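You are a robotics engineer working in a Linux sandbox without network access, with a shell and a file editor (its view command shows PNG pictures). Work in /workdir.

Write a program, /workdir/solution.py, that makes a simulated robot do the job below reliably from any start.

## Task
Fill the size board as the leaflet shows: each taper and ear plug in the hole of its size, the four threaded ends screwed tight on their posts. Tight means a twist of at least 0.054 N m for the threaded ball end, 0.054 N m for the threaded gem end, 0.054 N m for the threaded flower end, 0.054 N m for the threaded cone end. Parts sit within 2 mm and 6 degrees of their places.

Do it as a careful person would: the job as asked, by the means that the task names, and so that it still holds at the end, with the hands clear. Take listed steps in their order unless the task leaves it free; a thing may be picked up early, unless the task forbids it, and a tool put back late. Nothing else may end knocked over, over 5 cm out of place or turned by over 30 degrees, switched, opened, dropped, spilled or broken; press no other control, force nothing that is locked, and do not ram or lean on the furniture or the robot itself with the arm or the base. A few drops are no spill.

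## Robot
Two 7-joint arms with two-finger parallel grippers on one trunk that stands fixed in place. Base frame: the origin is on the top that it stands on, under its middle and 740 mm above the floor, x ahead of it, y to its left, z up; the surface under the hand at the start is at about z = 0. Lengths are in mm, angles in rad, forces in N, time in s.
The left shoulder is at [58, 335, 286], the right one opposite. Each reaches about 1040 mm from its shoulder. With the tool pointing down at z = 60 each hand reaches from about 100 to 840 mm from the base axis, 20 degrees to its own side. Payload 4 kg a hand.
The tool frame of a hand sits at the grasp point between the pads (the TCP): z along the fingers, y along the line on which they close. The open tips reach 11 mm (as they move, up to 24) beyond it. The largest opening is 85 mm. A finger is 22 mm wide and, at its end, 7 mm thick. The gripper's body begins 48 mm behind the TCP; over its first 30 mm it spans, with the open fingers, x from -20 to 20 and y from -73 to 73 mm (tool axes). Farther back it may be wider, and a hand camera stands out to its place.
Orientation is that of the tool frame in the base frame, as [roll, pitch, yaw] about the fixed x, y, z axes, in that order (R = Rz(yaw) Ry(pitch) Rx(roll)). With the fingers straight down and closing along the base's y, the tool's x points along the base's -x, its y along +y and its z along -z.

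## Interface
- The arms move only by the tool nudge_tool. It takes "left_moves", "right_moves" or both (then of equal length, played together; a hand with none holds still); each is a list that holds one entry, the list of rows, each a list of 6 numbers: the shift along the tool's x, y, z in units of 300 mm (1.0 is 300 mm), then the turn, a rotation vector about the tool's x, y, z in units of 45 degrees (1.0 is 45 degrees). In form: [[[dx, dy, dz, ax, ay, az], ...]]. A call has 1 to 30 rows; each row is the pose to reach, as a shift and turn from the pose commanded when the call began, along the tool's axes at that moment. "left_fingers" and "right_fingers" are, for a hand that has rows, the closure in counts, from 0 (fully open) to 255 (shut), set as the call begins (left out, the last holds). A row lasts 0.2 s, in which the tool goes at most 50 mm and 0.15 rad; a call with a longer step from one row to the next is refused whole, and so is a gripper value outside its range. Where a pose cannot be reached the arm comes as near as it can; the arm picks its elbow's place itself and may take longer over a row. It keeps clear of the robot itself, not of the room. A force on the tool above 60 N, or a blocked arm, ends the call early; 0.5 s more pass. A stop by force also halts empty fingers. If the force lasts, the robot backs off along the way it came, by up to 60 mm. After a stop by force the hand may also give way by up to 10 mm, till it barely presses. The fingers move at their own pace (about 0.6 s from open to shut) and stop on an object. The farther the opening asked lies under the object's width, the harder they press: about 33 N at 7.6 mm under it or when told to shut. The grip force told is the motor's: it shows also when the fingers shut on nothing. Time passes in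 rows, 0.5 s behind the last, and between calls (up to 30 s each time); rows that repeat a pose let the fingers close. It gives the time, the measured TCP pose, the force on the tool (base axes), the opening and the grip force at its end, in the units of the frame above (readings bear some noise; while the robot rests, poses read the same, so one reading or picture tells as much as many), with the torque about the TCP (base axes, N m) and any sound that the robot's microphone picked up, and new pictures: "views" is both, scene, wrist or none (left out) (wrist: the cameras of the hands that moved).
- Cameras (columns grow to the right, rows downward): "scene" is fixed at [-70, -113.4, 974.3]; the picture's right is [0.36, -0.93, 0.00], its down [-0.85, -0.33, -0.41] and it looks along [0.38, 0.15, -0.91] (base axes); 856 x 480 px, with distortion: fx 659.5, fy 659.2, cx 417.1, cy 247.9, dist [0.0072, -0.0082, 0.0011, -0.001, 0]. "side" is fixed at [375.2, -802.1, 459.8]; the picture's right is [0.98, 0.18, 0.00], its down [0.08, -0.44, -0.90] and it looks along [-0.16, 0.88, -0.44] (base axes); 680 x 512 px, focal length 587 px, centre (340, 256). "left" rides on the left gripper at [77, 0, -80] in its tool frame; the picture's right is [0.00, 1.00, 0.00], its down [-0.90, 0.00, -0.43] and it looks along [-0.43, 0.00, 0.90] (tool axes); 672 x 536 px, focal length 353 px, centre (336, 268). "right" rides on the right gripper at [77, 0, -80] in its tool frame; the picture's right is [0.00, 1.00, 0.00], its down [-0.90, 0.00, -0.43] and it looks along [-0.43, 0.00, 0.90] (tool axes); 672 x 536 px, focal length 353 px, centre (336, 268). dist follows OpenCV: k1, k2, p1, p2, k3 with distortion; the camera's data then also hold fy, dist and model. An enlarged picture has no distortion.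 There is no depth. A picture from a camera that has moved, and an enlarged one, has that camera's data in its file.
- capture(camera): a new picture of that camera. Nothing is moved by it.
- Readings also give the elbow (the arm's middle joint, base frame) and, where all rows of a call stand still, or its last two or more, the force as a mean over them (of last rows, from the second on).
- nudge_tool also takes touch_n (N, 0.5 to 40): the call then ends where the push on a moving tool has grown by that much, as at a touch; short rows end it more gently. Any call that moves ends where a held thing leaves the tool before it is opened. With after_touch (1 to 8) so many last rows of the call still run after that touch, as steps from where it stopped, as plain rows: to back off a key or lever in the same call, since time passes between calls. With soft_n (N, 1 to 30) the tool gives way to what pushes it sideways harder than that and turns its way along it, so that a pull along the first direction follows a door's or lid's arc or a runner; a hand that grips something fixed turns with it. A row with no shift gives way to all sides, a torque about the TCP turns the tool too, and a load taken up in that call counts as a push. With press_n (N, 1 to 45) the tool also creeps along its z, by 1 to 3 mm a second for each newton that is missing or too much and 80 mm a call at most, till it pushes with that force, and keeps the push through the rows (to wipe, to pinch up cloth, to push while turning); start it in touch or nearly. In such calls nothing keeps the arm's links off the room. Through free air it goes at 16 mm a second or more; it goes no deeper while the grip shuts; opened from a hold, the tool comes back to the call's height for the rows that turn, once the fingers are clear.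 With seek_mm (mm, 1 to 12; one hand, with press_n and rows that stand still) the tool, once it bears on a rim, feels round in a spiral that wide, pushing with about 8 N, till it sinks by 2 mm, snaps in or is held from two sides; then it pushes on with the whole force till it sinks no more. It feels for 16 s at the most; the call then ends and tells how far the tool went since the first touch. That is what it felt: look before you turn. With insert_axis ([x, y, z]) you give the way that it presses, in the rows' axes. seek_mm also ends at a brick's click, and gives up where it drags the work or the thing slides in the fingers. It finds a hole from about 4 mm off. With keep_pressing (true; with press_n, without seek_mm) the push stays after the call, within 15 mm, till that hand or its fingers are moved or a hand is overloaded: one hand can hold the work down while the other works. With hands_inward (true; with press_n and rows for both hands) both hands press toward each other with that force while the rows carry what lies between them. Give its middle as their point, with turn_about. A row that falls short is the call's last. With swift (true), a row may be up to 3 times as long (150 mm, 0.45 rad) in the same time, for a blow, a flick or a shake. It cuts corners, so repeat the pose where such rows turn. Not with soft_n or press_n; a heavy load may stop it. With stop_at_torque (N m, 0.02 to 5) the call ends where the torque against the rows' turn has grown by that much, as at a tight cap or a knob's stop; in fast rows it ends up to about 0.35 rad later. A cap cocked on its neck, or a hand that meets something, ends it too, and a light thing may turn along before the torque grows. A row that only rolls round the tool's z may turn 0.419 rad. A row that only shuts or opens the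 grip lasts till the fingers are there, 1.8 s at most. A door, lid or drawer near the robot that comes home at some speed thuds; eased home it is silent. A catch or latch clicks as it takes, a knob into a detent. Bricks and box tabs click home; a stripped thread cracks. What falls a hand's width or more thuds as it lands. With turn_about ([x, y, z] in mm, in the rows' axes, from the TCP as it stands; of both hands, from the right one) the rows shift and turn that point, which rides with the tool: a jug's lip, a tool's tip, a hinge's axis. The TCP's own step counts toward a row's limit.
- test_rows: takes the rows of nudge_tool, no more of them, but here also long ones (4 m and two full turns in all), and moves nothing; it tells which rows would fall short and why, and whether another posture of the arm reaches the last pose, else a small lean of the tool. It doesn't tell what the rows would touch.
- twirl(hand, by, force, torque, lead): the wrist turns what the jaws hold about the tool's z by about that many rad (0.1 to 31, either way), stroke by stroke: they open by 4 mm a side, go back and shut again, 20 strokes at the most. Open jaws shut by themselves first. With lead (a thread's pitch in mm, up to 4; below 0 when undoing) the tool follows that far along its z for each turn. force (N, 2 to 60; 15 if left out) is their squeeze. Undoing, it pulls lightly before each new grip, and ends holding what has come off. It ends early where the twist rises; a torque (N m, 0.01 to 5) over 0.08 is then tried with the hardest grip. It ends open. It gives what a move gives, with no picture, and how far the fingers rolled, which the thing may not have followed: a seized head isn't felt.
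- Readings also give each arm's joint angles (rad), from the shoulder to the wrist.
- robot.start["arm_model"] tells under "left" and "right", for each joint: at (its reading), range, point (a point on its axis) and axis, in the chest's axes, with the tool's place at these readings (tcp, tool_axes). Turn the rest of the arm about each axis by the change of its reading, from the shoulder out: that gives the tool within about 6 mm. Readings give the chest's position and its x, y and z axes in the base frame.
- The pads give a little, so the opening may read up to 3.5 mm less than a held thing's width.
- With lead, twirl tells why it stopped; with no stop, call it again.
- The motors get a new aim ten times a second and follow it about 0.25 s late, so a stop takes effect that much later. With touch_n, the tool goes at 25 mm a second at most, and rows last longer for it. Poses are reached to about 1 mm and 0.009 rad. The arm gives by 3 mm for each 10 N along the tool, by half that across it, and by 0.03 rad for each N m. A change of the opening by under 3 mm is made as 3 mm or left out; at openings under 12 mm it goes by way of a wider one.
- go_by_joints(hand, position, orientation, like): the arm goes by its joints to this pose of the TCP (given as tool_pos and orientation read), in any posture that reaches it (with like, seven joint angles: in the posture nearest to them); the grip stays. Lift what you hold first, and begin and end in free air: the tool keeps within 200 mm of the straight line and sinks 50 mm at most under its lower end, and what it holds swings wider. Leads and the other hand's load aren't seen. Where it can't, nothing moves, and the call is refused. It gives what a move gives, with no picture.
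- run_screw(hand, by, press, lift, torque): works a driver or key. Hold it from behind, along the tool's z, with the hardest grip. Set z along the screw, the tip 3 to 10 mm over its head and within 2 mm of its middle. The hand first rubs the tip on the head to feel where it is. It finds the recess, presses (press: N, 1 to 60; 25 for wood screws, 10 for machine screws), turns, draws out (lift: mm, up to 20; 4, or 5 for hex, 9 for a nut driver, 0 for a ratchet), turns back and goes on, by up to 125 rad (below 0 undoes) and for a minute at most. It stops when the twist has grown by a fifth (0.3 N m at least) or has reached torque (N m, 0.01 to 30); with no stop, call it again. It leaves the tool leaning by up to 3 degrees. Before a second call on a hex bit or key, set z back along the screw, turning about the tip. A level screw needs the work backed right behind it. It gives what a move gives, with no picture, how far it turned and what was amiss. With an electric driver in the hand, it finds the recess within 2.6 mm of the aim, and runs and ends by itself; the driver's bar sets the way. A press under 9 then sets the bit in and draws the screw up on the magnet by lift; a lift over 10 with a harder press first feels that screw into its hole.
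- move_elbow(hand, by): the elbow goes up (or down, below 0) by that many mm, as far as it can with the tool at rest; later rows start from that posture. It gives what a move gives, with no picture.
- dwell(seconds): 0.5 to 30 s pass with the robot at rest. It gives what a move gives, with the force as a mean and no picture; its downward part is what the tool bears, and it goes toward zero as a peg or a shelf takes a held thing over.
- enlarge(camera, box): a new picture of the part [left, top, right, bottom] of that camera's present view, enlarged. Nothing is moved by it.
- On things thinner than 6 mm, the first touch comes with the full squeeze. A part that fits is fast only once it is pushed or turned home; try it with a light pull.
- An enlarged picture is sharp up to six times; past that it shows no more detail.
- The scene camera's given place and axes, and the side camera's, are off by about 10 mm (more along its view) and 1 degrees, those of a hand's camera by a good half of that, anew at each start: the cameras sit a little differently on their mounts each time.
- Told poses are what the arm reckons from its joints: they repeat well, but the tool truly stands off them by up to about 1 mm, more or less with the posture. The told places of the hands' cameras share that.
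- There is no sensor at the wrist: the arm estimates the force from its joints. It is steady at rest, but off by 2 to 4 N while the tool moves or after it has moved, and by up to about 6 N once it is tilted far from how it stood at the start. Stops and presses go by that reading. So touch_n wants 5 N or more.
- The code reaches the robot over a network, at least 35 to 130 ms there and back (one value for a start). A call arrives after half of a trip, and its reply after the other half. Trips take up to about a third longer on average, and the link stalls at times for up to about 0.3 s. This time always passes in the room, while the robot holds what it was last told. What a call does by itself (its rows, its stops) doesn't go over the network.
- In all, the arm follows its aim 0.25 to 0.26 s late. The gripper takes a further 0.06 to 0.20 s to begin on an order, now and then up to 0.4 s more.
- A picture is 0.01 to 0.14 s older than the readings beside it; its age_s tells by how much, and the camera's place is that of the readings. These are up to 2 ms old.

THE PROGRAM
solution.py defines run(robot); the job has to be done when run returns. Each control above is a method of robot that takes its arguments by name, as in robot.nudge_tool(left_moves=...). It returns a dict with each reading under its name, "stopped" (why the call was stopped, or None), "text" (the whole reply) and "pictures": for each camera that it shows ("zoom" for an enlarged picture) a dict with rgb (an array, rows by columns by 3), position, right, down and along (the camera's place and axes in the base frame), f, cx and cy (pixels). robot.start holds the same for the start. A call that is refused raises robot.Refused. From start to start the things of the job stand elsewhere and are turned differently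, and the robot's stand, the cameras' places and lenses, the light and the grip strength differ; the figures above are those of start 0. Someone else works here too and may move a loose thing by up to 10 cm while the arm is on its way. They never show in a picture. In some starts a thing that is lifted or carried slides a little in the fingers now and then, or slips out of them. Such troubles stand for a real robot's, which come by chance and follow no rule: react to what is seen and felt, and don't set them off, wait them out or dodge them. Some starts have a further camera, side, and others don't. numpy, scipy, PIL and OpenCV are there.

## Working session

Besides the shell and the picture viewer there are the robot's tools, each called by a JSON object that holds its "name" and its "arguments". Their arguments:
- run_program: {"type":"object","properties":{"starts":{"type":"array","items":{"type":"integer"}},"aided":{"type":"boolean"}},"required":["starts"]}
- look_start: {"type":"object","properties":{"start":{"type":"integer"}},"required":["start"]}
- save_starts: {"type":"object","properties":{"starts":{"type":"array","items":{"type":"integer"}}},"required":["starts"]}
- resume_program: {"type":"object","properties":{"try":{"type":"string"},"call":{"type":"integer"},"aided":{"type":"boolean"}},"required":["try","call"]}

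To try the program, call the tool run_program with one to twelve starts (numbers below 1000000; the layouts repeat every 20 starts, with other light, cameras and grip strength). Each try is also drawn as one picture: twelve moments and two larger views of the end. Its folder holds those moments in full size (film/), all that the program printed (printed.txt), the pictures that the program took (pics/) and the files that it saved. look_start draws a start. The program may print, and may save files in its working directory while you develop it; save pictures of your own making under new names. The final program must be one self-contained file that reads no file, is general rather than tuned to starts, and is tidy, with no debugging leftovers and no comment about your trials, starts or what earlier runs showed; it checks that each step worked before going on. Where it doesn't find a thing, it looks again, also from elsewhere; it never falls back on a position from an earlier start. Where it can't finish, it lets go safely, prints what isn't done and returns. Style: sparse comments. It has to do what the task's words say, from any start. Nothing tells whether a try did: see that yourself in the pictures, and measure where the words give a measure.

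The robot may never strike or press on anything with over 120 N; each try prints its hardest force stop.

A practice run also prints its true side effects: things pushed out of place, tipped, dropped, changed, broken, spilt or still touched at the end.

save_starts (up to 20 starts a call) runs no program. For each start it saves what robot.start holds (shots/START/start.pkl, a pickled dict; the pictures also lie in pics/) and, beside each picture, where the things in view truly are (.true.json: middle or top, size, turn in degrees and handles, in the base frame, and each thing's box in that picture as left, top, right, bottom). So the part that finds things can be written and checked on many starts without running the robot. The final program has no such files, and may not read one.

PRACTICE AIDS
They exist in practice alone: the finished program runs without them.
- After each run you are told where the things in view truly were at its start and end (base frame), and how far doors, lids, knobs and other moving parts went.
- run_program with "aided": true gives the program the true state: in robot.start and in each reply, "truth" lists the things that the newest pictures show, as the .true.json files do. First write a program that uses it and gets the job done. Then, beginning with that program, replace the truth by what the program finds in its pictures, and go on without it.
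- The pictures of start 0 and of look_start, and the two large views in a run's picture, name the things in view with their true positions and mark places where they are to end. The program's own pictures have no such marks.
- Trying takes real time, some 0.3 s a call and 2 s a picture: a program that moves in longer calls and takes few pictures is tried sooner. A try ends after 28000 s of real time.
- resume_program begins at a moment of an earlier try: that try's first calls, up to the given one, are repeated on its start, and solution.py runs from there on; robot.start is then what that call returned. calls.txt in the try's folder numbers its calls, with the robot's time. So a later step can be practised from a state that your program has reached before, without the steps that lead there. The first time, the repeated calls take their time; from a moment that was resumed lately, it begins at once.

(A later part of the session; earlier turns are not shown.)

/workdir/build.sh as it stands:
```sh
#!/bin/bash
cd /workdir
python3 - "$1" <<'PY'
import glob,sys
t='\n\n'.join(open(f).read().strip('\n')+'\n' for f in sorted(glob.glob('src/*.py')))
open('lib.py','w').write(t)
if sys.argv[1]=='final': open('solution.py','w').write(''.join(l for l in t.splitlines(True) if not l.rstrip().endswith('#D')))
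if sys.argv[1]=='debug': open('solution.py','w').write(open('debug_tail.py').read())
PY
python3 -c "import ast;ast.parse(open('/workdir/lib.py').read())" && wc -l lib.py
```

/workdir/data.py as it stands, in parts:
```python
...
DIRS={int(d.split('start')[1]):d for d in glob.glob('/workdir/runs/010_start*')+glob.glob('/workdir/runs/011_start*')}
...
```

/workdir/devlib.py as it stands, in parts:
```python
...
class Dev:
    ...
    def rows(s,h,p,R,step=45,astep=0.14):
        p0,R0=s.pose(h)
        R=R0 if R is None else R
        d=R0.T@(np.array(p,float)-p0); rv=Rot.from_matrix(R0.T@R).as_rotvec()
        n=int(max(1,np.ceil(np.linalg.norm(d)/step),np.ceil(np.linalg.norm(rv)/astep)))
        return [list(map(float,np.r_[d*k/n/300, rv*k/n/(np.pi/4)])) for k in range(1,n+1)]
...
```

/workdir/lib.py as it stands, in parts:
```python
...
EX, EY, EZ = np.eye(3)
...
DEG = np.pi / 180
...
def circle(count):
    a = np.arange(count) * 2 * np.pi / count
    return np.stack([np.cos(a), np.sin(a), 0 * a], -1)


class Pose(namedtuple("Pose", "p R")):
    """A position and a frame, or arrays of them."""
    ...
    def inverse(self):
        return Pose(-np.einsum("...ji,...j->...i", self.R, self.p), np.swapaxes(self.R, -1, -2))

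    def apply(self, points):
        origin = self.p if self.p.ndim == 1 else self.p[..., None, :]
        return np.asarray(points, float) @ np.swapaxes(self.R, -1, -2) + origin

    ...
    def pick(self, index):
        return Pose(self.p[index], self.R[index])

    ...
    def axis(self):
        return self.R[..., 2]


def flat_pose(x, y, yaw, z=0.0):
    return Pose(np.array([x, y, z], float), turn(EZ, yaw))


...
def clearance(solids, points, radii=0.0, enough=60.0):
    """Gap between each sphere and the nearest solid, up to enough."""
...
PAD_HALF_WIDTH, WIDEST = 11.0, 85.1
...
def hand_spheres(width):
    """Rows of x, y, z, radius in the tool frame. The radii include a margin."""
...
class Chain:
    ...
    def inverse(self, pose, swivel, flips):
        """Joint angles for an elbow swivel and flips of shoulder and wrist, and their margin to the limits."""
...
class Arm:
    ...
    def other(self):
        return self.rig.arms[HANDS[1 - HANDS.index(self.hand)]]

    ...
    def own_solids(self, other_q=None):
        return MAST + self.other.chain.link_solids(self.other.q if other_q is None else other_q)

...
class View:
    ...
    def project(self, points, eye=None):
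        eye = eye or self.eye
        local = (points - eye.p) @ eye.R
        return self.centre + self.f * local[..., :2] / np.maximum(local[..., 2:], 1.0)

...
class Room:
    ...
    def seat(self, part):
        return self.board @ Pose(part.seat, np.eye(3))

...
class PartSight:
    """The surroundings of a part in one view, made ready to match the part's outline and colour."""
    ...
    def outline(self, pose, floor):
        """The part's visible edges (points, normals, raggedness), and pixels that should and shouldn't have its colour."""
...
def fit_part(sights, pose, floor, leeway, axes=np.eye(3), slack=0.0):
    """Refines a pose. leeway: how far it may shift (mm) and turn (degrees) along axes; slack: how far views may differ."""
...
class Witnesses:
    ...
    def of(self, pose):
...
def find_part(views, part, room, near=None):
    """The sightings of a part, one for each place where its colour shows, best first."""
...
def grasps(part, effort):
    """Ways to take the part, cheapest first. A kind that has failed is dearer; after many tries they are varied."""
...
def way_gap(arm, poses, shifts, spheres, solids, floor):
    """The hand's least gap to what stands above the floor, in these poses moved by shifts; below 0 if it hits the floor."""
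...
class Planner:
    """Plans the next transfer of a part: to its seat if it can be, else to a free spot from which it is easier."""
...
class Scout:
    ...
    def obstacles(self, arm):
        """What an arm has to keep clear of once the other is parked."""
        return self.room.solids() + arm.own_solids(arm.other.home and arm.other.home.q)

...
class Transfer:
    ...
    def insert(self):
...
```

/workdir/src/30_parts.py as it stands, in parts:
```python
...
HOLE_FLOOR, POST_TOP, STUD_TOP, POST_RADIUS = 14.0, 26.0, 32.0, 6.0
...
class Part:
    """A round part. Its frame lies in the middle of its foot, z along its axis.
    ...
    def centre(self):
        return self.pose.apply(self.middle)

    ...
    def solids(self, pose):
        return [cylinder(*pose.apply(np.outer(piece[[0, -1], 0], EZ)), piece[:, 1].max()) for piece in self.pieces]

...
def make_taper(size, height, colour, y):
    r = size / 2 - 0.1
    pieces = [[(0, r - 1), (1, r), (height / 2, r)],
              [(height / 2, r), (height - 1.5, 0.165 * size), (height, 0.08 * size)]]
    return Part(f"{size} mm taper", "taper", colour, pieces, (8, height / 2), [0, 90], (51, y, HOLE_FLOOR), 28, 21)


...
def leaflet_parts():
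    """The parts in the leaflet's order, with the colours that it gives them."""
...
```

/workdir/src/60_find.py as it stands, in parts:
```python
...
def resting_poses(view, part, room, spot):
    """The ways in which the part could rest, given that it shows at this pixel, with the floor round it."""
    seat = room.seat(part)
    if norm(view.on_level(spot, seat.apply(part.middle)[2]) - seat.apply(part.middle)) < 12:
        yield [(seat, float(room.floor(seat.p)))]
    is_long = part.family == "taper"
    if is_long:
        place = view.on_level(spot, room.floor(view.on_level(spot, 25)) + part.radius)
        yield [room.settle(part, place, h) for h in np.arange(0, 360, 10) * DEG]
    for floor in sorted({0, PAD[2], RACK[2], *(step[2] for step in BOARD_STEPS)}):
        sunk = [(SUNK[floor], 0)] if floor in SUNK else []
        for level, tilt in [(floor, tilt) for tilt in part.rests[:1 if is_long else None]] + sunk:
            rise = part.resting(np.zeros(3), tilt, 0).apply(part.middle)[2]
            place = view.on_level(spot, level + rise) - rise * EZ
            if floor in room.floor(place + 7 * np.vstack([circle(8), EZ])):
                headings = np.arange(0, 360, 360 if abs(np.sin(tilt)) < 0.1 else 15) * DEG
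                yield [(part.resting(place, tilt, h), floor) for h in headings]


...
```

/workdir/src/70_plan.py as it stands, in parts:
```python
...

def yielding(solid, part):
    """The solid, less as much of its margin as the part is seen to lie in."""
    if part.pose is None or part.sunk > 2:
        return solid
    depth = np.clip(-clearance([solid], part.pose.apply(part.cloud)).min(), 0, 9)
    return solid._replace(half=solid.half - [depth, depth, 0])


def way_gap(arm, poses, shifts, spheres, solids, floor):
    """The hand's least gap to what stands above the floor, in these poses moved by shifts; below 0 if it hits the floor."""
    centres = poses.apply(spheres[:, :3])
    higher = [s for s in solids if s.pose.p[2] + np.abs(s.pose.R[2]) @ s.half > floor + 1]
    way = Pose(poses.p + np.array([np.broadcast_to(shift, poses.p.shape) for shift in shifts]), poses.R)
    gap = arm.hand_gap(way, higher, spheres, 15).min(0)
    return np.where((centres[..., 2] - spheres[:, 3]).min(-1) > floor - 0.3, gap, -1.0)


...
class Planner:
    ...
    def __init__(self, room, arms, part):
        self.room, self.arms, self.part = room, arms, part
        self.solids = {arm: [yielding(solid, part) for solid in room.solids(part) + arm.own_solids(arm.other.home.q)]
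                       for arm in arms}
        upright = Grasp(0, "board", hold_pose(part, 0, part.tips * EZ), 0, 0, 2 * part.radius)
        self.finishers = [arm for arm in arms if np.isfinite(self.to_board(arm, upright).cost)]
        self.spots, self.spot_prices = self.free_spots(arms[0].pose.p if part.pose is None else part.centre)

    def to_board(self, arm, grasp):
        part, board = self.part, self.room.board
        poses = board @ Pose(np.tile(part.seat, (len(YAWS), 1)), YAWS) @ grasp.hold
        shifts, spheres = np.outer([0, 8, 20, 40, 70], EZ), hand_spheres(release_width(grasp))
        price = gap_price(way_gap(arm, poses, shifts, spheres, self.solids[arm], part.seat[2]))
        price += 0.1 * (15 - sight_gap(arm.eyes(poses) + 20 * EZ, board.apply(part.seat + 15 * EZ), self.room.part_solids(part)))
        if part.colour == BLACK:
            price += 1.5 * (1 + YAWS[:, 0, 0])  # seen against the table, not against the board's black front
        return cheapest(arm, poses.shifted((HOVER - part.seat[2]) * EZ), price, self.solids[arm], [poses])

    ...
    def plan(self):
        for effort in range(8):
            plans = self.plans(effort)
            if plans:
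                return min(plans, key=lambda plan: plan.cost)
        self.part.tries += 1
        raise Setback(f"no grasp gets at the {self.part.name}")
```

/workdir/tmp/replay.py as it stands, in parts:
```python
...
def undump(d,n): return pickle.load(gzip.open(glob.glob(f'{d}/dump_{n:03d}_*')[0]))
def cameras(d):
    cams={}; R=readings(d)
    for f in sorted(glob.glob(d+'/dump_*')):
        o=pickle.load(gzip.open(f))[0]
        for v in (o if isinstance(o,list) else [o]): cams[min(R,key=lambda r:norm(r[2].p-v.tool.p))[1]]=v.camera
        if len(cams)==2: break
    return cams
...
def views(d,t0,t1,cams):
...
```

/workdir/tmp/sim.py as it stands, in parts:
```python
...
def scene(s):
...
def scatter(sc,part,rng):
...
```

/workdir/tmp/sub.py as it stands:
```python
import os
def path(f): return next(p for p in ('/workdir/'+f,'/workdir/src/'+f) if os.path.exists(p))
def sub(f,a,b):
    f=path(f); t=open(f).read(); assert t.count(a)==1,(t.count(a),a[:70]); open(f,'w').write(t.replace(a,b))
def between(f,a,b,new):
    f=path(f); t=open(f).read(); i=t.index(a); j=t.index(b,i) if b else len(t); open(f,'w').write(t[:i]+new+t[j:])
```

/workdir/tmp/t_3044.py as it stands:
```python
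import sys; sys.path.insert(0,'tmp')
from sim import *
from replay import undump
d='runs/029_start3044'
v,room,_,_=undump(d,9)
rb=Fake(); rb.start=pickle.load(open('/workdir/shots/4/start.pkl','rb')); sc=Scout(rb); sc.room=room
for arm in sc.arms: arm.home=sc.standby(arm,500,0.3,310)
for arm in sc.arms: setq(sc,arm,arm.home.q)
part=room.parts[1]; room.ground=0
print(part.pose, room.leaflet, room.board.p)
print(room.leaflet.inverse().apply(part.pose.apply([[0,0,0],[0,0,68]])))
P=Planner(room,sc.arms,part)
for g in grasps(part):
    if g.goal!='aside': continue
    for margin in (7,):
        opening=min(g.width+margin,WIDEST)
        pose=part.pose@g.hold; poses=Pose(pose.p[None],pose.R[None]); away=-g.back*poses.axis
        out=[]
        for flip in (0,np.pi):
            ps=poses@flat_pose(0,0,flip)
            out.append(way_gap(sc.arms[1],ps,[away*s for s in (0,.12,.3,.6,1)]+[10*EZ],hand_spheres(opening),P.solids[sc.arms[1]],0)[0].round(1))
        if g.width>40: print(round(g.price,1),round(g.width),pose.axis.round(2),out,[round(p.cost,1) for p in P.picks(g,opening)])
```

```bash
cd /workdir; ./build.sh; cat > tmp/t_why.py <<'E'
import sys; sys.path.insert(0,'tmp')
from sim import *
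for seed in map(int,sys.argv[1:]):
    rng=np.random.default_rng(seed); s=rng.choice(sorted(DIRS)); sc=scene(s); k=rng.integers(14); part=sc.room.parts[k]
    for p in sc.room.parts[:k]: p.done=True; p.pose=sc.room.seat(p)
    scatter(sc,part,rng); room=sc.room
    print(seed,part.name,part.centre.round(),'back',room.back,'left',room.left,'leaflet',room.leaflet.p,room.leaflet.inverse().apply(part.pose.apply([[0,0,0],[0,0,part.height]]))[:,0])
    P=Planner(room,sc.arms,part); best=[]; ik=0
    for e in range(4):
      for g in grasps(part,e):
        opening=min(g.width+5,WIDEST)
        for flip in (0,np.pi):
            pose=part.pose@g.hold@flat_pose(0,0,flip); ps=Pose(pose.p[None],pose.R[None]); away=-g.back*ps.axis
            for arm in sc.arms:
                gap=way_gap(arm,ps,[away*s for s in (0,.12,.3,.6,1)]+[10*EZ],hand_spheres(opening),P.solids[arm],0)[0]
                if gap==-1: continue
                best.append((gap,pose,opening,arm))
    best.sort(key=lambda b:-b[0]); print('  feasible',sum(b[0]>.3 for b in best))
    for gap,pose,op,arm in best[:2]:
        sp=hand_spheres(op); c=clearance(P.solids[arm][1:]+[arm.chain.column],pose.apply(sp[:,:3]),sp[:,3])
        print('  ',gap.round(1),arm.hand,pose.axis.round(2),round(op),sp[c.argmin()].round())
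E
ROLL=1 python3 tmp/t_why.py 25 45 53 60 93 96 98 118 119
```

```text
2024 lib.py
25 16 mm taper [415. 249.   8.] back 705.0 left 670.0 leaflet [440.  85.   0.] [-11.75  -2.85]
  feasible 0
   -4.9 left [ 0.25 -0.14 -0.96] 21 [-11.  17.  24.   1.]
   -4.9 right [ 0.25 -0.14 -0.96] 21 [-11.  17.  24.   1.]
45 18 mm ear plug [ 57. 270.  10.] back 690.0 left 567.5 leaflet [470. -75.   0.] [-397.6  -378.15]
  feasible 4
   1.8 right [ 0.05  0.76 -0.65] 28 [-11.  14.  24.   1.]
   1.8 right [ 0.05  0.76 -0.65] 28 [ 11. -14.  24.   1.]
53 12 mm taper [455. 659.   6.] back 705.0 left 665.0 leaflet [467.5  30.    0. ] [-66.71  -1.72]
  feasible 0
   -10.5 left [ 0.01  0.64 -0.77] 70 [-11.  42.  16.   1.]
   -10.5 right [ 0.01  0.64 -0.77] 70 [-11.  42.  16.   1.]
60 20 mm taper [293. 505.  10.] back 702.5 left 517.5 leaflet [ 455.  -117.5    0. ] [-211.8  -133.88]
  feasible 0
   -2.2 left [ 0.05  0.43 -0.9 ] 84 [-47.   8. -95.  16.]
   -2.2 right [ 0.05  0.43 -0.9 ] 84 [-47.   8. -95.  16.]
93 threaded cone end [  16. -288.    6.] back 690.0 left 567.5 leaflet [470. -75.   0.] [-459.   -476.58]
  feasible 0
   -4.3 left [ 0.5  -0.4  -0.77] 21 [-11. -10.  24.   1.]
   -4.3 left [ 0.5  -0.4  -0.77] 21 [11. 10. 24.  1.]
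96 threaded ball end [ 70. 275.   7.] back 702.5 left 667.5 leaflet [492.5  45.    0. ] [-415.78 -394.13]
  feasible 0
   -4.1 left [-0.15  0.63 -0.77] 27 [-11. -14.  24.   1.]
   -4.1 right [-0.15  0.63 -0.77] 27 [-11. -14.  24.   1.]
98 threaded cone end [50. 34.  6.] back 702.5 left 567.5 leaflet [482.5 -57.5   0. ] [-435.61 -442.31]
  feasible 0
   -4.8 left [-0.62 -0.42 -0.66] 28 [-11.  14.  24.   1.]
   -4.8 right [-0.62 -0.42 -0.66] 28 [-11.  14.  24.   1.]
118 threaded cone end [699. 425.   7.] back 707.5 left 517.5 leaflet [470. -60.   0.] [221.41 236.86]
  feasible 0
   -8.9 left [ 0.64  0.11 -0.76] 27 [-11. -21.  24.   1.]
   -8.9 right [ 0.64  0.11 -0.76] 27 [-11. -21.  24.   1.]
119 threaded cone end [284. 510.   6.] back 707.5 left 517.5 leaflet [470. -60.   0.] [-196.32 -176.61]
  feasible 0
   -12.0 left [-0.07  0.64 -0.77] 28 [-11. -21.  24.   1.]
   -12.0 right [-0.07  0.64 -0.77] 28 [-11. -21.  24.   1.]
```

```bash
cd /workdir; python3 - <<'E'
import sys; sys.path.insert(0,'tmp')
from sub import *
f='src/70_plan.py'
between(f,'def yielding(','def way_gap(','''def yielding(solid, part, slack):
    """The solid, less as much of its margin as the part is seen to lie in, or lies within slack of."""
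    if part.pose is None or part.sunk > 2:
        return solid
    depth = np.clip(slack - clearance([solid], part.pose.apply(part.cloud)).min(), 0, 9)
    return solid._replace(half=solid.half - [depth, depth, 0])


''')
sub(f,'''        self.solids = {arm: [yielding(solid, part) for solid in room.solids(part) + arm.own_solids(arm.other.home.q)]
                       for arm in arms}
''','''        self.solids = {arm: self.obstacles(arm, 0) for arm in arms}
''')
sub(f,'''    def to_board(self, arm, grasp):''','''    def obstacles(self, arm, slack):
        return [yielding(solid, self.part, slack) for solid in self.room.solids(self.part) + arm.own_solids(arm.other.home.q)]

    def to_board(self, arm, grasp):''')
sub(f,'''        for effort in range(8):
            plans = self.plans(effort)
''','''        """The best plan; where there is none, it tries more grasps and goes closer to what the part lies against."""
        for effort in range(10):
            self.solids = {arm: self.obstacles(arm, effort // 2) for arm in self.arms}
            plans = self.plans(effort)
''')
E
./build.sh; export ROLL=1; (python3 tmp/t_seeds.py 25 36 45 53 60 > tmp/a.txt 2>&1 & python3 tmp/t_seeds.py 93 96 98 118 119 > tmp/b.txt 2>&1; wait); cat tmp/a.txt tmp/b.txt; sed -i '/^P=Planner/,$d' tmp/t_3044.py; cat >> tmp/t_3044.py <<'E'
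for k in range(4):
    part.tries=k; p=Planner(room,sc.arms,part).plan(); print(p.cost,p.grasp.width,p.opening,p.pick.pose.R.round(2).tolist())
E
python3 tmp/t_3044.py; grep -n "" runs/029_start3044/calls.txt | awk '$2>440 && $2<450' | head
```

```text
2028 lib.py
25 L 5 16 mm taper [415. 249.   8.] 90 -77 !no grasp gets  False 6
36 L 4 16 mm taper [458. 124.   8.] 90 -74 l:aside(15)[try01][z297] l:standing(6) l:board(2) True 5
45 L 14 18 mm ear plug [ 57. 270.  10.] 86 17 r:aside(15)[z278] l:standing(6) r:board(4) True 8
53 L 8 12 mm taper [455. 659.   6.] 90 -1 !no grasp gets  False 3
60 L 1 20 mm taper [293. 505.  10.] 90 -4 l:aside(13)[try10] l:standing(5) r:board(3) True 5
93 L 14 threaded cone end [  16. -288.    6.] 114 156 l:aside(17)[try01] l:standing(12) r:board(4) True 5
96 L 13 threaded ball end [ 70. 275.   7.] 88 14 r:aside(15) l:standing(6) l:board(3) True 7
98 L 3 threaded cone end [50. 34.  6.] 114 105 !no grasp gets  False 3
118 L 4 threaded cone end [699. 425.   7.] 89 -45 !no grasp gets  False 4
119 L 4 threaded cone end [284. 510.   6.] 114 6 !no grasp gets  False 2
Pose(p=array([461.82,  -3.59,   7.12]), R=array([[ 0.  ,  0.97, -0.23],
       [ 0.01, -0.23, -0.97],
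       [-1.  ,  0.  , -0.01]])) Pose(p=array([470., -60.,   0.]), R=array([[1., 0., 0.],
       [0., 1., 0.],
       [0., 0., 1.]])) [305.  -77.5   0. ]
[[ -8.18  56.41   7.12]
 [-23.94  -9.74   6.44]]
38.446021147794895 68.65387338797751 73.65387338797751 [[-0.99, 0.15, -0.01], [0.15, 0.99, -0.07], [-0.0, -0.07, -1.0]]
39.87416076537957 11.29623583460949 16.29623583460949 [[-0.18, -0.97, 0.15], [-0.98, 0.18, -0.02], [-0.01, -0.15, -0.99]]
39.251342665662946 11.29623583460949 16.29623583460949 [[-0.2, -0.97, 0.1], [-0.98, 0.2, -0.02], [0.0, -0.1, -0.99]]
37.69748733867398 68.61712955659301 73.61712955659301 [[-0.99, 0.1, 0.08], [0.1, 0.99, 0.03], [-0.08, 0.04, -1.0]]
144:144 440.3 s nudge_tool
145:145 441.3 s nudge_tool
146:146 442.8 s nudge_tool
147:147 443.8 s nudge_tool
148:148 449.3 s go_by_joints
```

```bash
cd /workdir; ./build.sh debug; ls DROP 2>&1
```

```text
2028 lib.py
ls: cannot access 'DROP': No such file or directory
```

{"name": "resume_program", "arguments": {"try": "029_start3044", "call": 150}}

```text
start 3044: the program ran to its end; ended at 2234 s after 777 calls; force stops 0; side effects: none; picture: runs/030_start3044/film.png
truly, at the start (base frame, mm): stretching taper middle [220.0, 150.0, 37.0], turned -80.0 degrees; stone ear plug middle [242.0, -478.0, 10.0], turned -53.0 degrees; stretching taper middle [263.0, 181.0, 38.0], turned -80.0 degrees; stone ear plug middle [381.0, -361.0, 10.0], turned -97.0 degrees; stretching taper middle [228.0, 106.0, 40.0], turned -80.0 degrees; stone ear plug middle [116.0, -149.0, 10.0], turned -56.0 degrees; stretching taper middle [279.0, 92.0, 41.0], turned -80.0 degrees; stone ear plug middle [63.0, -137.0, 10.0], turned 55.0 degrees; stretching taper middle [190.0, 2.0, 39.0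], turned 10.0 degrees; stone ear plug middle [275.0, -254.0, 19.0], turned -103.0 degrees; threaded ball end middle [388.0, -258.0, 7.0], turned 1.0 degrees; threaded gem end middle [433.0, -166.0, 8.0], turned 102.0 degrees; threaded flower end middle [422.0, -319.0, 7.0], turned -1.0 degrees; threaded cone end middle [318.0, -474.0, 6.0], turned -95.0 degrees; pompom keyring middle [649.0, -500.0, 309.0], turned -89.0 degrees; leaflet middle [567.0, -63.0, 133.0], turned -91.0 degrees
truly, at the end (base frame, mm): stretching taper middle [356.0, 4.0, 47.0], turned 119.0 degrees; stone ear plug middle [309.0, 4.0, 24.0], turned 79.0 degrees; stretching taper middle [356.0, -38.0, 48.0], turned 124.0 degrees; stone ear plug middle [309.0, -38.0, 24.0], turned 70.0 degrees; stretching taper middle [356.0, -80.0, 50.0], turned -143.0 degrees; stone ear plug middle [309.0, -80.0, 24.0], turned -23.0 degrees; stretching taper middle [356.0, -122.0, 51.0], turned -126.0 degrees; stone ear plug middle [309.0, -122.0, 24.0], turned 98.0 degrees; stretching taper middle [356.0, -164.0, 53.0], turned -42.0 degrees; stone ear plug middle [309.0, -164.0, 24.0], turned -75.0 degrees; threaded ball end middle [250.0, -5.0, 37.0], turned -24.0 degrees; threaded gem end middle [250.0, -55.0, 34.0], turned 131.0 degrees; threaded flower end middle [249.0, -105.0, 33.0], turned 76.0 degrees; threaded cone end middle [250.0, -155.0, 37.0], turned -131.0 degrees; pompom keyring middle [649.0, -500.0, 309.0], turned -89.0 degrees; suede tassel middle [649.0, 430.0, 305.0], turned -96.0 degrees
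END real 895 cpu 80
```

```bash
cd /workdir; awk '/^PART 14 mm taper/,/^PART 16 mm taper/' runs/030_start3044/trace.txt | cut -c1-150 | head -40; grep -A9 "PART 20 mm taper" runs/029_start3110/trace.txt | cut -c1-150 | head -90
```

```text
PART 14 mm taper 788
  seen 2 0.8 [453.8 -36.6   6.8] 90 0.0
  plan left aside angle 58 pitch 90 open 18 cost 39.6 [427. 214.  60.]
  near 0.88 [ 1.1  1.5 -0. ]
  grip 8.8 13.2 [-0.4  0.   0.5]
  down [ 0.5 -2.6  2.9] [ 0.  -3.4  8.3]
PART 14 mm taper 850
  seen 2 0.84 [447.  233.4   6.7] 90 0.0
  plan left standing angle 55 pitch 6 open 28 cost 16.4 [430. 313.  57.]
  near 0.9 [ 0.5  0.9 -0. ]
  grip 13.7 13.8 [-0.5  0.  -0.5]
  held [0.84, 0.84] [ 0.  -0.1 -0.2] [ 0.  -0.2  0. ] w 13.7
  held [0.84, 0.83] [-0.1 -0.   0.6] [0.  0.8 0. ] w 13.7
  down [ 0.1  0.1 -1.7] [-0.3 -2.5  1.3]
PART 14 mm taper 900
  seen 2 0.9 [430.4 329.9  34.1] 0 0
  plan left board angle 0 pitch 0 open 28 cost 1.6 [355. -39. 145.]
  near 0.87 [-0.1 -0.1 -0. ]
  grip 13.7 13.8 [-0.2  0.3 -0.2]
  held [0.77, 0.77] [-0.1 -0.  -0.1] [-0.2 -1.2  0. ] w 13.7
  board 0.96 [ 1.  -0.2  0. ]
  held [0.79, 0.79] [ 0.1 -0.1  0. ] [ 0.1  1.  -0. ] w 13.7
  board 0.99 [0.3 0.4 0. ]
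  held [0.82, 0.82] [-0.  0.  0.] [ 0.   0.1 -0. ] w 13.7
  touch [ 0.2 -0.1 -0.1] [-1.8 -0.4  6.9]
  press [ 0.3 -0.3 -0.1] [-2.3  0.   8.7]
  board 0.99 [-0.1 -0.3  0. ]
  check 14 mm taper 0.74 0.74
  dump 2 seat
PART 16 mm taper 954
PART 20 mm taper 776
  seen 2 0.81 [199.6 170.7  39. ] 0 0
  plan right board angle 0 pitch 0 open 34 cost 2.8 [356. -14. 145.]
  near 0.7 [0.7 0.7 0. ]
  grip 20.0 19.8 [-0.4 -0.2 -0. ]
  held [0.68, 0.68] [-0.4 -0.1 -0.2] [ 0.1 -0.9  0. ] w 20.0
DROP 20 mm taper [219. 146. 110.]
Setback with the 20 mm taper: dropped for practice.
PART 20 mm taper 824
  seen 3 0.58 [156.8 174.6   9.8] 89 0.0
  plan right standing angle 44 pitch 8 open 34 cost 18.1 [143. 120.  59.]
  near 0.84 [ 2.9 -2.  -0. ]
  grip 20.0 19.8 [ 0.1 -0.2 -0.2]
Setback with the 20 mm taper: stopped in row 4 (right hand): the held thing left the tool; the commanded pose is now the measured one.
PART 20 mm taper 893
  seen 3 0.75 [150.8 157.2   7.2] 90 0.0
  plan right standing angle 45 pitch 8 open 34 cost 22.6 [143. 120.  59.]
  near 0.8 [ 6.4 -3.7 -0. ]
  dump 7 near
Setback with the 20 mm taper: the 20 mm taper isn't where it was.
PART 20 mm taper 954
  seen 3 0.63 [151.1 157.8   6.8] 90 0.0
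  plan right lying angle 90 pitch 90 open 34 cost 27.0 [124. 150.  57.]
  near 0.84 [-4.5 -0.7  0. ]
  grip 20.0 19.8 [-0.2  0.2  0.5]
  held [0.73, 0.73] [-1.   0.  -0.3] [-0.   0.1 -0.1] w 20.0
  held [0.73, 0.73] [-0.5  0.1  0.8] [-0.  -0.5  0. ] w 20.0
  down [-0.2 -0.1 -3.3] [ 1.  -0.1  2.2]
PART 20 mm taper 1039
  seen 3 0.68 [ 92.6 157.5   6.7] 90 0.0
  plan right standing angle 50 pitch 8 open 34 cost 19.3 [142. 120.  80.]
  near 0.88 [ 2.5 -2.8 -0. ]
  grip 19.6 19.8 [-0.1 -0.1  0.5]
  held [0.81, 0.8] [-0.3  0.  -0.7] [ 0.1  1.9 -0.1] w 19.6
Setback with the 20 mm taper: stopped (right hand): the held thing left the tool; the commanded pose is now the measured one.
PART 20 mm taper 1113
  dump 8 inspect
  board 0.95 [-2.3 -3.2  0. ]
  dump 9 board
Setback with the 20 mm taper: it was elsewhere.
PART 20 mm taper 1315
  dump 10 inspect
  board 0.95 [-0.3 -0.5  0. ]
Setback with the 20 mm taper: it was elsewhere.
PART 20 mm taper 1571
  dump 11 inspect
  board 0.94 [-2.2 -3.   0. ]
  dump 12 board
Setback with the 20 mm taper: it was elsewhere.
PART 20 mm taper 1813
  dump 13 inspect
  board 0.95 [-2.2 -3.1  0. ]
  dump 14 board
Setback with the 20 mm taper: it was elsewhere.
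PART 20 mm taper 2082
  seen 2 0.73 [ 60.1 155.6   9.8] 92 0.0
  plan left standing angle 47 pitch 8 open 34 cost 17.6 [136. 110.  70.]
  near 0.6 [-3.7 -0.3  0. ]
  grip 0.0 19.8 [0.4 0.2 0.2]
Setback with the 20 mm taper: the fingers didn't get hold of the 20 mm taper.
PART 20 mm taper 2164
  dump 15 inspect
  board 0.95 [-0.  -0.1  0. ]
Setback with the 20 mm taper: it was elsewhere.
PART 20 mm taper 2402
  seen 2 0.78 [ 17.6 112.8   8.5] 90 0.0
  plan right lying angle 100 pitch 90 open 34 cost 25.9 [122. 150.  58.]
  near 0.77 [ 3.4  4.  -0. ]
  grip 20.0 19.8 [-0.2  0.1  0.2]
  held [0.58, 0.71] [-5.3 -0.2 -0.3] [0.  0.4 0.1] w 20.0
  dump 16 held
  held [0.71, 0.7] [ 0.1  0.1 -0. ] [0.  0.1 0.1] w 20.0
  down [ 0.2 -0.  -0. ] [-2.1 -1.   2.2]
PART 20 mm taper 2504
  seen 3 0.67 [ 90.4 146.6   6.4] 91 0.0
  plan right standing angle 61 pitch 8 open 34 cost 22.1 [ 460. -347.   57.]
  near 0.87 [ 1.6 -2.8 -0. ]
  grip 19.6 19.8 [0.3 0.4 0.2]
  held [0.67, 0.67] [-0.5 -0.  -1.2] [ 0.   1.8 -0. ] w 19.6
  held [0.54, 0.54] [ 3.4 -0.1 -1.9] [-0.   3.6  0.4] w 19.6
  dump 17 held
  down [0.7 0.4 0.8] [ 0.9 -1.1  1.1]
PART 20 mm taper 2593
  seen 2 0.8 [ 460.3 -329.1   38.9] 0 0
  plan right board angle 0 pitch 0 open 34 cost 1.6 [356. -14. 145.]
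  near 0.7 [ 1.   1.1 -0. ]
  grip 19.6 19.8 [-0.5  0.1  0.5]
  held [0.67, 0.68] [-1.9  0.  -0.1] [ 0.  -0.6 -0. ] w 19.6
  board 0.99 [0.8 0.5 0. ]
  held [0.61, 0.61] [ 2.4 -0.3  0. ] [ 0.7 -0.1  0. ] w 19.6
```

```bash
cd /workdir; cat > tmp/t_roll.py <<'E'
import sys; sys.path.insert(0,'tmp')
from replay import *
d=sys.argv[1]; cams=cameras(d); _,room,_,_=undump(d,int(sys.argv[2])); room.ground=0; part=room.parts[4]
calls=[l.split() for l in open(d+'/calls.txt')]; ts=[float(c[1]) for c in calls if c[3] in('capture','enlarge')]
t0,t1=float(sys.argv[3]),float(sys.argv[4]); T=[t for t in ts if t0<=t<=t1]
for t,v in zip(T,views(d,t0,t1,cams)):
    s=[s for s in find_part([v],part,room) if s.score>0.5]
    if s: s=s[0]; print(t,v.hand,round(s.score,2),s.pose.apply(part.middle).round(1),np.degrees(np.arctan2(s.pose.axis[1],s.pose.axis[0])).round(),np.degrees(np.arccos(s.pose.axis[2])).round())
E
python3 tmp/t_roll.py runs/029_start3110 9 824 2440
```

```text
839.5 left 0.52 [155.7 171.4   9.8] 164.0 90.0
850.6 left 0.62 [158.8 173.2   9.9] 161.0 90.0
879.7 right 0.59 [159.4 173.2   9.9] 161.0 90.0
910.6 left 0.62 [149.6 155.5   9.8] 159.0 90.0
954.1 right 0.68 [152.7 155.2   9.8] 160.0 91.0
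1079.0 left 0.67 [ 98.1 154.6   9.9] -180.0 90.0
1098.8 right 0.72 [ 96.7 154.8   7.3] -180.0 89.0
1108.0 right 0.5 [ 64.9 154.6   9.9] -178.0 90.0
1134.1 left 0.64 [ 60.7 155.4   9.9] -177.0 90.0
1184.7 left 0.6 [ 61.1 152.6   9.8] -173.0 91.0
1191.8 left 0.54 [ 57.6 152.5   9.8] -176.0 90.0
1203.2 left 0.61 [ 57.  154.9   9.8] -179.0 90.0
1369.8 left 0.58 [ 60.4 155.2   9.9] -180.0 90.0
1443.4 left 0.68 [ 60.3 154.    9.8] -176.0 91.0
1453.3 left 0.66 [ 58.8 153.    9.8] -176.0 90.0
1466.4 left 0.59 [ 57.4 154.9   9.9] -179.0 90.0
1627.6 left 0.59 [ 60.7 155.1   9.9] 180.0 90.0
1711.9 left 0.63 [ 59.  152.2   9.8] -177.0 90.0
1718.1 left 0.55 [ 59.9 155.5   9.9] 180.0 91.0
1724.4 left 0.58 [ 59.4 155.1   9.9] -178.0 90.0
1872.8 left 0.58 [ 60.7 154.7   9.9] -179.0 90.0
1971.3 left 0.57 [ 61.1 155.8   9.9] -179.0 90.0
1978.2 left 0.66 [ 59.9 154.4   9.9] -178.0 90.0
2010.0 left 0.66 [ 60.6 155.9   9.8] -177.0 91.0
2020.5 left 0.56 [ 58.9 154.5   9.9] -178.0 90.0
2140.4 left 0.57 [ 60.6 155.    9.9] -180.0 90.0
2199.6 left 0.59 [ 14.5 111.6   9.9] -140.0 89.0
2212.6 left 0.53 [ 22.8 120.    9.9] -138.0 89.0
2320.4 left 0.59 [ 22.2 119.4   9.8] -137.0 89.0
2331.5 left 0.65 [ 21.8 117.5   9.8] -138.0 90.0
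```

```bash
cd /workdir; cat > tmp/t_roll2.py <<'E'
import sys; sys.path.insert(0,'tmp')
from replay import *
d='runs/029_start3110'; rows=[]
for n in (10,11,13):
    V,part,room=undump(d,n); ims=[]
    F=find_part(V,part,room,part.centre)
    print(n,len(V),part.centre.round(),[(round(s.score,2),s.pose.apply(part.middle).round(1)) for s in F])
    for v in V:
        S=find_part([v],part,room); print('   ',[(round(s.score,2),s.pose.apply(part.middle).round(1),s.pose.axis.round(2)) for s in S])
        s=PartSight(v,part,part.centre); im=s.view.rgb.copy()
        for p in s.view.project(part.pose.apply(s.outline(part.pose,0)[0]))[::3]: cv2.circle(im,tuple(int(a+.5) for a in p),1,(255,0,0),-1)
        ims.append(np.hstack([im,np.dstack([s.colour*255]*3).astype(np.uint8)]))
    rows.append(np.hstack(ims[:2]))
cv2.imwrite('tmp/o.png',cv2.resize(np.vstack(rows),None,fx=.8,fy=.8)[...,::-1])
E
python3 tmp/t_roll2.py
```

```text
10 3 [ 57. 155.  10.] [(np.float64(0.27), array([ 60.2, 159.7,   8.9]))]
    [(np.float64(-1.21), array([ 57.8, 164.1,   9.8]), array([-1.  , -0.06,  0.  ]))]
    [(np.float64(0.58), array([ 60.4, 155.2,   9.9]), array([-1., -0.,  0.]))]
    [(np.float64(0.41), array([ 61.8, 154.5,   9.9]), array([ 0.99, -0.16, -0.  ]))]
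11 2 [ 59. 155.  10.] [(np.float64(0.27), array([ 59.6, 159. ,   9.8]))]
    [(np.float64(-0.87), array([ 58.1, 163.1,   9.8]), array([-1.  , -0.07,  0.01]))]
    [(np.float64(0.59), array([ 60.7, 155.1,   9.9]), array([-1.,  0.,  0.]))]
13 3 [ 60. 155.  10.] [(np.float64(0.27), array([ 60.6, 160. ,   7.7]))]
    [(np.float64(-0.7), array([ 57.9, 162.5,   9.8]), array([-1.  , -0.07,  0.01]))]
    [(np.float64(0.58), array([ 60.7, 154.7,   9.9]), array([-1.  , -0.01,  0.  ]))]
    [(np.float64(0.42), array([ 61.6, 154.7,   9.9]), array([ 0.99, -0.16, -0.  ]))]
```

View /workdir/tmp/o.png

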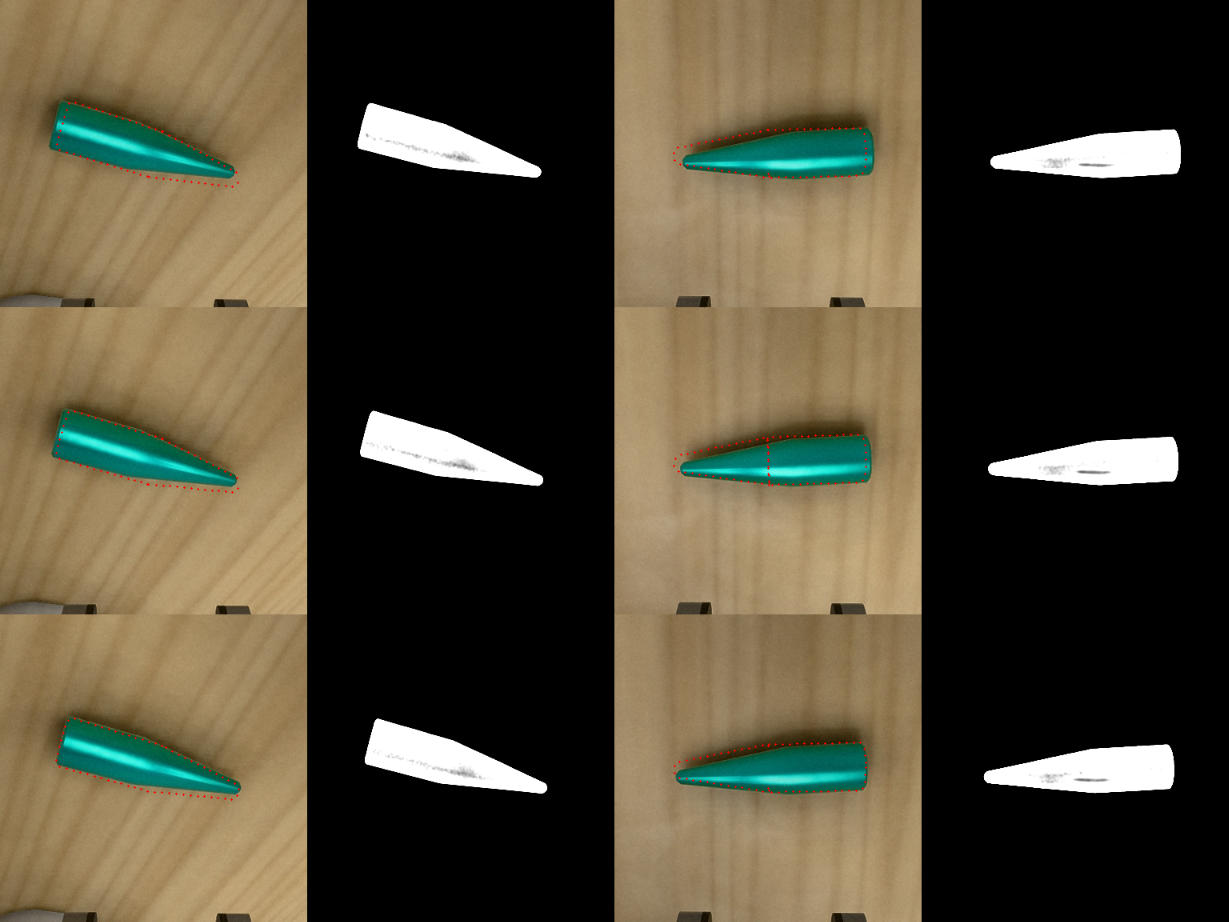

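```bash
cd /workdir; python3 - <<'E'
import sys; sys.path.insert(0,'tmp')
from sub import *
sub('src/30_parts.py','''(8, height / 2), [0, 90], (51''','''(8, height / 2), [0, 90, 98.5], (51''')
E
python3 - <<'E'
import numpy as np
for d,H in zip((12,14,16,18,20),(65,68.3,71.5,74.8,78)): print(d,90+np.degrees(np.arctan((d/2-.1-.165*d)/(H/2-1.5))))
E
python3 - <<'E'
import sys; sys.path.insert(0,'/workdir/tmp')
from sub import *
sub('/workdir/src/30_parts.py','''    return Part(f"{size} mm taper", "taper", colour, pieces, (8, height / 2), [0, 90, 98.5], (51, y, HOLE_FLOOR), 28, 21)''',
'''    rests = [0, 90, 90 + np.arctan2(r - 0.165 * size, height / 2 - 1.5) / DEG]
    return Part(f"{size} mm taper", "taper", colour, pieces, (8, height / 2), rests, (51, y, HOLE_FLOOR), 28, 21)''')
sub('/workdir/src/60_find.py','''for tilt in part.rests[:1 if is_long else None]] + sunk:''','''for tilt in part.rests[::2 if is_long else 1]] + sunk:''')
sub('/workdir/src/60_find.py','''360 if abs(np.sin(tilt)) < 0.1 else 15) * DEG''','''360 if abs(np.sin(tilt)) < 0.1 else 10 if is_long else 15) * DEG''')
E
./build.sh; sed -i 's/    V,part,room=undump(d,n); ims=\[\]/    V,part,room=undump(d,n); ims=[]; part.rests=leaflet_parts()[4].rests/' tmp/t_roll2.py; python3 tmp/t_roll2.py; sed -i 's/part=room.parts\[4\]/part=room.parts[4]; part.rests=leaflet_parts()[4].rests/' tmp/t_roll.py; python3 tmp/t_roll.py runs/029_start3110 9 824 1200
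```

```text
12 97.20689339949006
14 98.00230894272438
16 98.73107681730279
18 99.37948374659285
20 99.98182928773316
2028 lib.py
10 3 [ 57. 155.  10.] [(np.float64(0.27), array([ 60.2, 159.7,   8.9]))]
    [(np.float64(-1.21), array([ 57.8, 164.1,   9.8]), array([-1.  , -0.06,  0.  ]))]
    [(np.float64(0.58), array([ 60.4, 155.2,   9.9]), array([-1., -0.,  0.]))]
    [(np.float64(0.41), array([ 61.8, 154.5,   9.9]), array([ 0.99, -0.16, -0.  ]))]
11 2 [ 59. 155.  10.] [(np.float64(0.27), array([ 59.6, 159. ,   9.8]))]
    [(np.float64(-0.87), array([ 58.1, 163.1,   9.8]), array([-1.  , -0.07,  0.01]))]
    [(np.float64(0.59), array([ 60.7, 155.1,   9.9]), array([-1.,  0.,  0.]))]
13 3 [ 60. 155.  10.] [(np.float64(0.27), array([ 60.6, 160. ,   7.7]))]
    [(np.float64(-0.7), array([ 57.9, 162.5,   9.8]), array([-1.  , -0.07,  0.01]))]
    [(np.float64(0.58), array([ 60.7, 154.7,   9.9]), array([-1.  , -0.01,  0.  ]))]
    [(np.float64(0.42), array([ 61.6, 154.7,   9.9]), array([ 0.99, -0.16, -0.  ]))]
839.5 left 0.52 [155.7 171.4   9.8] 164.0 90.0
850.6 left 0.62 [158.8 173.2   9.9] 161.0 90.0
879.7 right 0.59 [159.4 173.2   9.9] 161.0 90.0
910.6 left 0.62 [149.6 155.5   9.8] 159.0 90.0
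954.1 right 0.68 [152.7 155.2   9.8] 160.0 91.0
1079.0 left 0.67 [ 98.1 154.6   9.9] -180.0 90.0
1098.8 right 0.72 [ 96.7 154.8   7.3] -180.0 89.0
1108.0 right 0.5 [ 64.9 154.6   9.9] -178.0 90.0
1134.1 left 0.64 [ 60.7 155.4   9.9] -177.0 90.0
1184.7 left 0.6 [ 61.1 152.6   9.8] -173.0 91.0
1191.8 left 0.54 [ 57.6 152.5   9.8] -176.0 90.0Traceback (most recent call last):
  File "<stdin>", line 3, in <module>
  File "/workdir/tmp/sub.py", line 4, in sub
    f=path(f); t=open(f).read(); assert t.count(a)==1,(t.count(a),a[:70]); open(f,'w').write(t.replace(a,b))
  File "/workdir/tmp/sub.py", line 2, in path
    def path(f): return next(p for p in ('/workdir/'+f,'/workdir/src/'+f) if os.path.exists(p))
                        ~~~~^^^^^^^^^^^^^^^^^^^^^^^^^^^^^^^^^^^^^^^^^^^^^^^^^^^^^^^^^^^^^^^^^^^
StopIteration
```

```bash
cd /workdir; python3 - <<'E'
import sys; sys.path.insert(0,'tmp')
from sub import *
sub('src/30_parts.py','''    return Part(f"{size} mm taper", "taper", colour, pieces, (8, height / 2), [0, 90, 98.5], (51, y, HOLE_FLOOR), 28, 21)''',
'''    rests = [0, 90, 90 + np.arctan2(r - 0.165 * size, height / 2 - 1.5) / DEG]
    return Part(f"{size} mm taper", "taper", colour, pieces, (8, height / 2), rests, (51, y, HOLE_FLOOR), 28, 21)''')
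sub('src/60_find.py','''for tilt in part.rests[:1 if is_long else None]] + sunk:''','''for tilt in part.rests[::2 if is_long else 1]] + sunk:''')
sub('src/60_find.py','''360 if abs(np.sin(tilt)) < 0.1 else 15) * DEG''','''360 if abs(np.sin(tilt)) < 0.1 else 10 if is_long else 15) * DEG''')
E
./build.sh; python3 tmp/t_roll2.py;  python3 tmp/t_roll.py runs/029_start3110 9 824 1200
```

```text
2029 lib.py
10 3 [ 57. 155.  10.] [(np.float64(0.66), array([ 60.7, 154.2,   9.6]))]
    [(np.float64(0.61), array([ 59.7, 154. ,   9.7]), array([-0.99, -0.  , -0.15]))]
    [(np.float64(0.58), array([ 60.4, 155.2,   9.9]), array([-1., -0.,  0.]))]
    [(np.float64(0.57), array([ 60.7, 152.3,   9.8]), array([-0.99, -0.05, -0.11]))]
11 2 [ 59. 155.  10.] [(np.float64(0.66), array([ 60.6, 154.6,   9.7]))]
    [(np.float64(0.64), array([ 59.9, 153.6,   9.7]), array([-0.99, -0.01, -0.13]))]
    [(np.float64(0.59), array([ 60.7, 155.1,   9.9]), array([-1.,  0.,  0.]))]
13 3 [ 60. 155.  10.] [(np.float64(0.65), array([ 60.8, 154. ,   9.6]))]
    [(np.float64(0.63), array([ 59.7, 153.3,   9.7]), array([-0.99, -0.01, -0.14]))]
    [(np.float64(0.58), array([ 60.7, 154.7,   9.9]), array([-1.  , -0.01,  0.  ]))]
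    [(np.float64(0.55), array([ 60.5, 152.1,   9.8]), array([-0.99, -0.06, -0.12]))]
839.5 left 0.79 [160.4 170.5   9.7] 167.0 99.0
850.6 left 0.62 [158.8 173.2   9.9] 161.0 90.0
879.7 right 0.59 [159.4 173.2   9.9] 161.0 90.0
910.6 left 0.77 [149.  155.7   9.7] 163.0 99.0
954.1 right 0.68 [152.7 155.2   9.8] 160.0 91.0
1079.0 left 0.77 [ 94.8 156.3   9.7] 172.0 96.0
1098.8 right 0.73 [ 96.5 154.7   4.5] -179.0 98.0
1108.0 right 0.5 [ 64.9 154.6   9.9] -178.0 90.0
1184.7 left 0.74 [ 65.2 153.9   9.7] -167.0 100.0
1191.8 left 0.7 [ 66.2 152.4   9.7] -163.0 100.0
```

```bash
cd /workdir; cat > tmp/t_roll3.py <<'E'
import sys; sys.path.insert(0,'tmp')
from replay import *
d='runs/029_start3110'; rows=[]
for n in (10,13,15,8):
    V,part,room=undump(d,n); ims=[]; part.rests=leaflet_parts()[4].rests
    F=find_part(V,part,room)
    if not F: continue
    f=F[0]; S=[PartSight(v,part,f.pose.apply(part.middle)) for v in V]
    print(n,round(f.score,2),np.degrees(np.arccos(f.pose.axis[2])).round(1),np.degrees(np.arctan2(f.pose.axis[1],f.pose.axis[0])).round())
    for _ in range(5):
        f=fit_part(S,f.pose,0,[30]*6,slack=3)
    print('   free',round(f.score,2),f.pose.apply(part.middle).round(1),np.degrees(np.arccos(f.pose.axis[2])).round(1),np.degrees(np.arctan2(f.pose.axis[1],f.pose.axis[0])).round(),f.pose.apply(part.cloud)[:,2].min())
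    for s in S:
        im=s.view.rgb.copy()
        for p in s.view.project(f.pose.apply(s.outline(f.pose,0)[0]))[::3]: cv2.circle(im,tuple(int(a+.5) for a in p),1,(255,0,0),-1)
        ims.append(im[90:300])
    rows.append(np.hstack((ims*2)[:3]))
cv2.imwrite('tmp/o.png',np.vstack(rows[:2])[...,::-1])
E
python3 tmp/t_roll3.py
```

```text
10 0.66 97.6 -179.0
   free 0.79 [ 60.6 154.8   9.3] 92.5 -178.0 -0.557378223679585
13 0.65 97.9 -179.0
   free 0.53 [ 61.1 158.5   4.9] 90.5 -176.0 -4.9594353355312055
15 0.69 96.7 -139.0
   free 0.69 [ 18.6 116.2   5.9] 90.6 -138.0 -3.99724200064147
8 -0.74 97.1 -180.0
   free 0.84 [ 62.  155.9   5.6] 89.6 -176.0 -4.612015363414702
```

View /workdir/tmp/o.png

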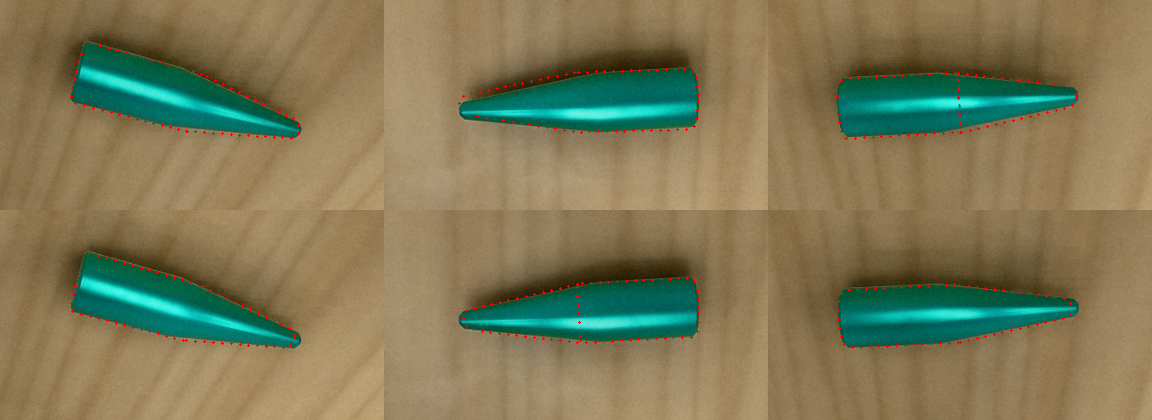

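```bash
cd /workdir; cat > solution.py <<'E'
def run(robot):
    for k in range(4):
        robot.dwell(seconds=5)
        r = robot.capture(camera="scene")
        print([t for t in r.get("truth", []) if "taper" in str(t)][-1:])
E
awk '$2>838 && $2<852' runs/029_start3110/calls.txt; awk '$2>905 && $2<912' runs/029_start3110/calls.txt
```

```text
351 838.3 s go_by_joints
352 839.4 s dwell
353 839.5 s enlarge
354 842.4 s go_by_joints
355 843.5 s dwell
356 843.6 s enlarge
357 849.4 s go_by_joints
358 850.5 s dwell
359 850.6 s enlarge
381 905.5 s go_by_joints
382 909.4 s go_by_joints
383 910.5 s dwell
384 910.6 s enlarge
```

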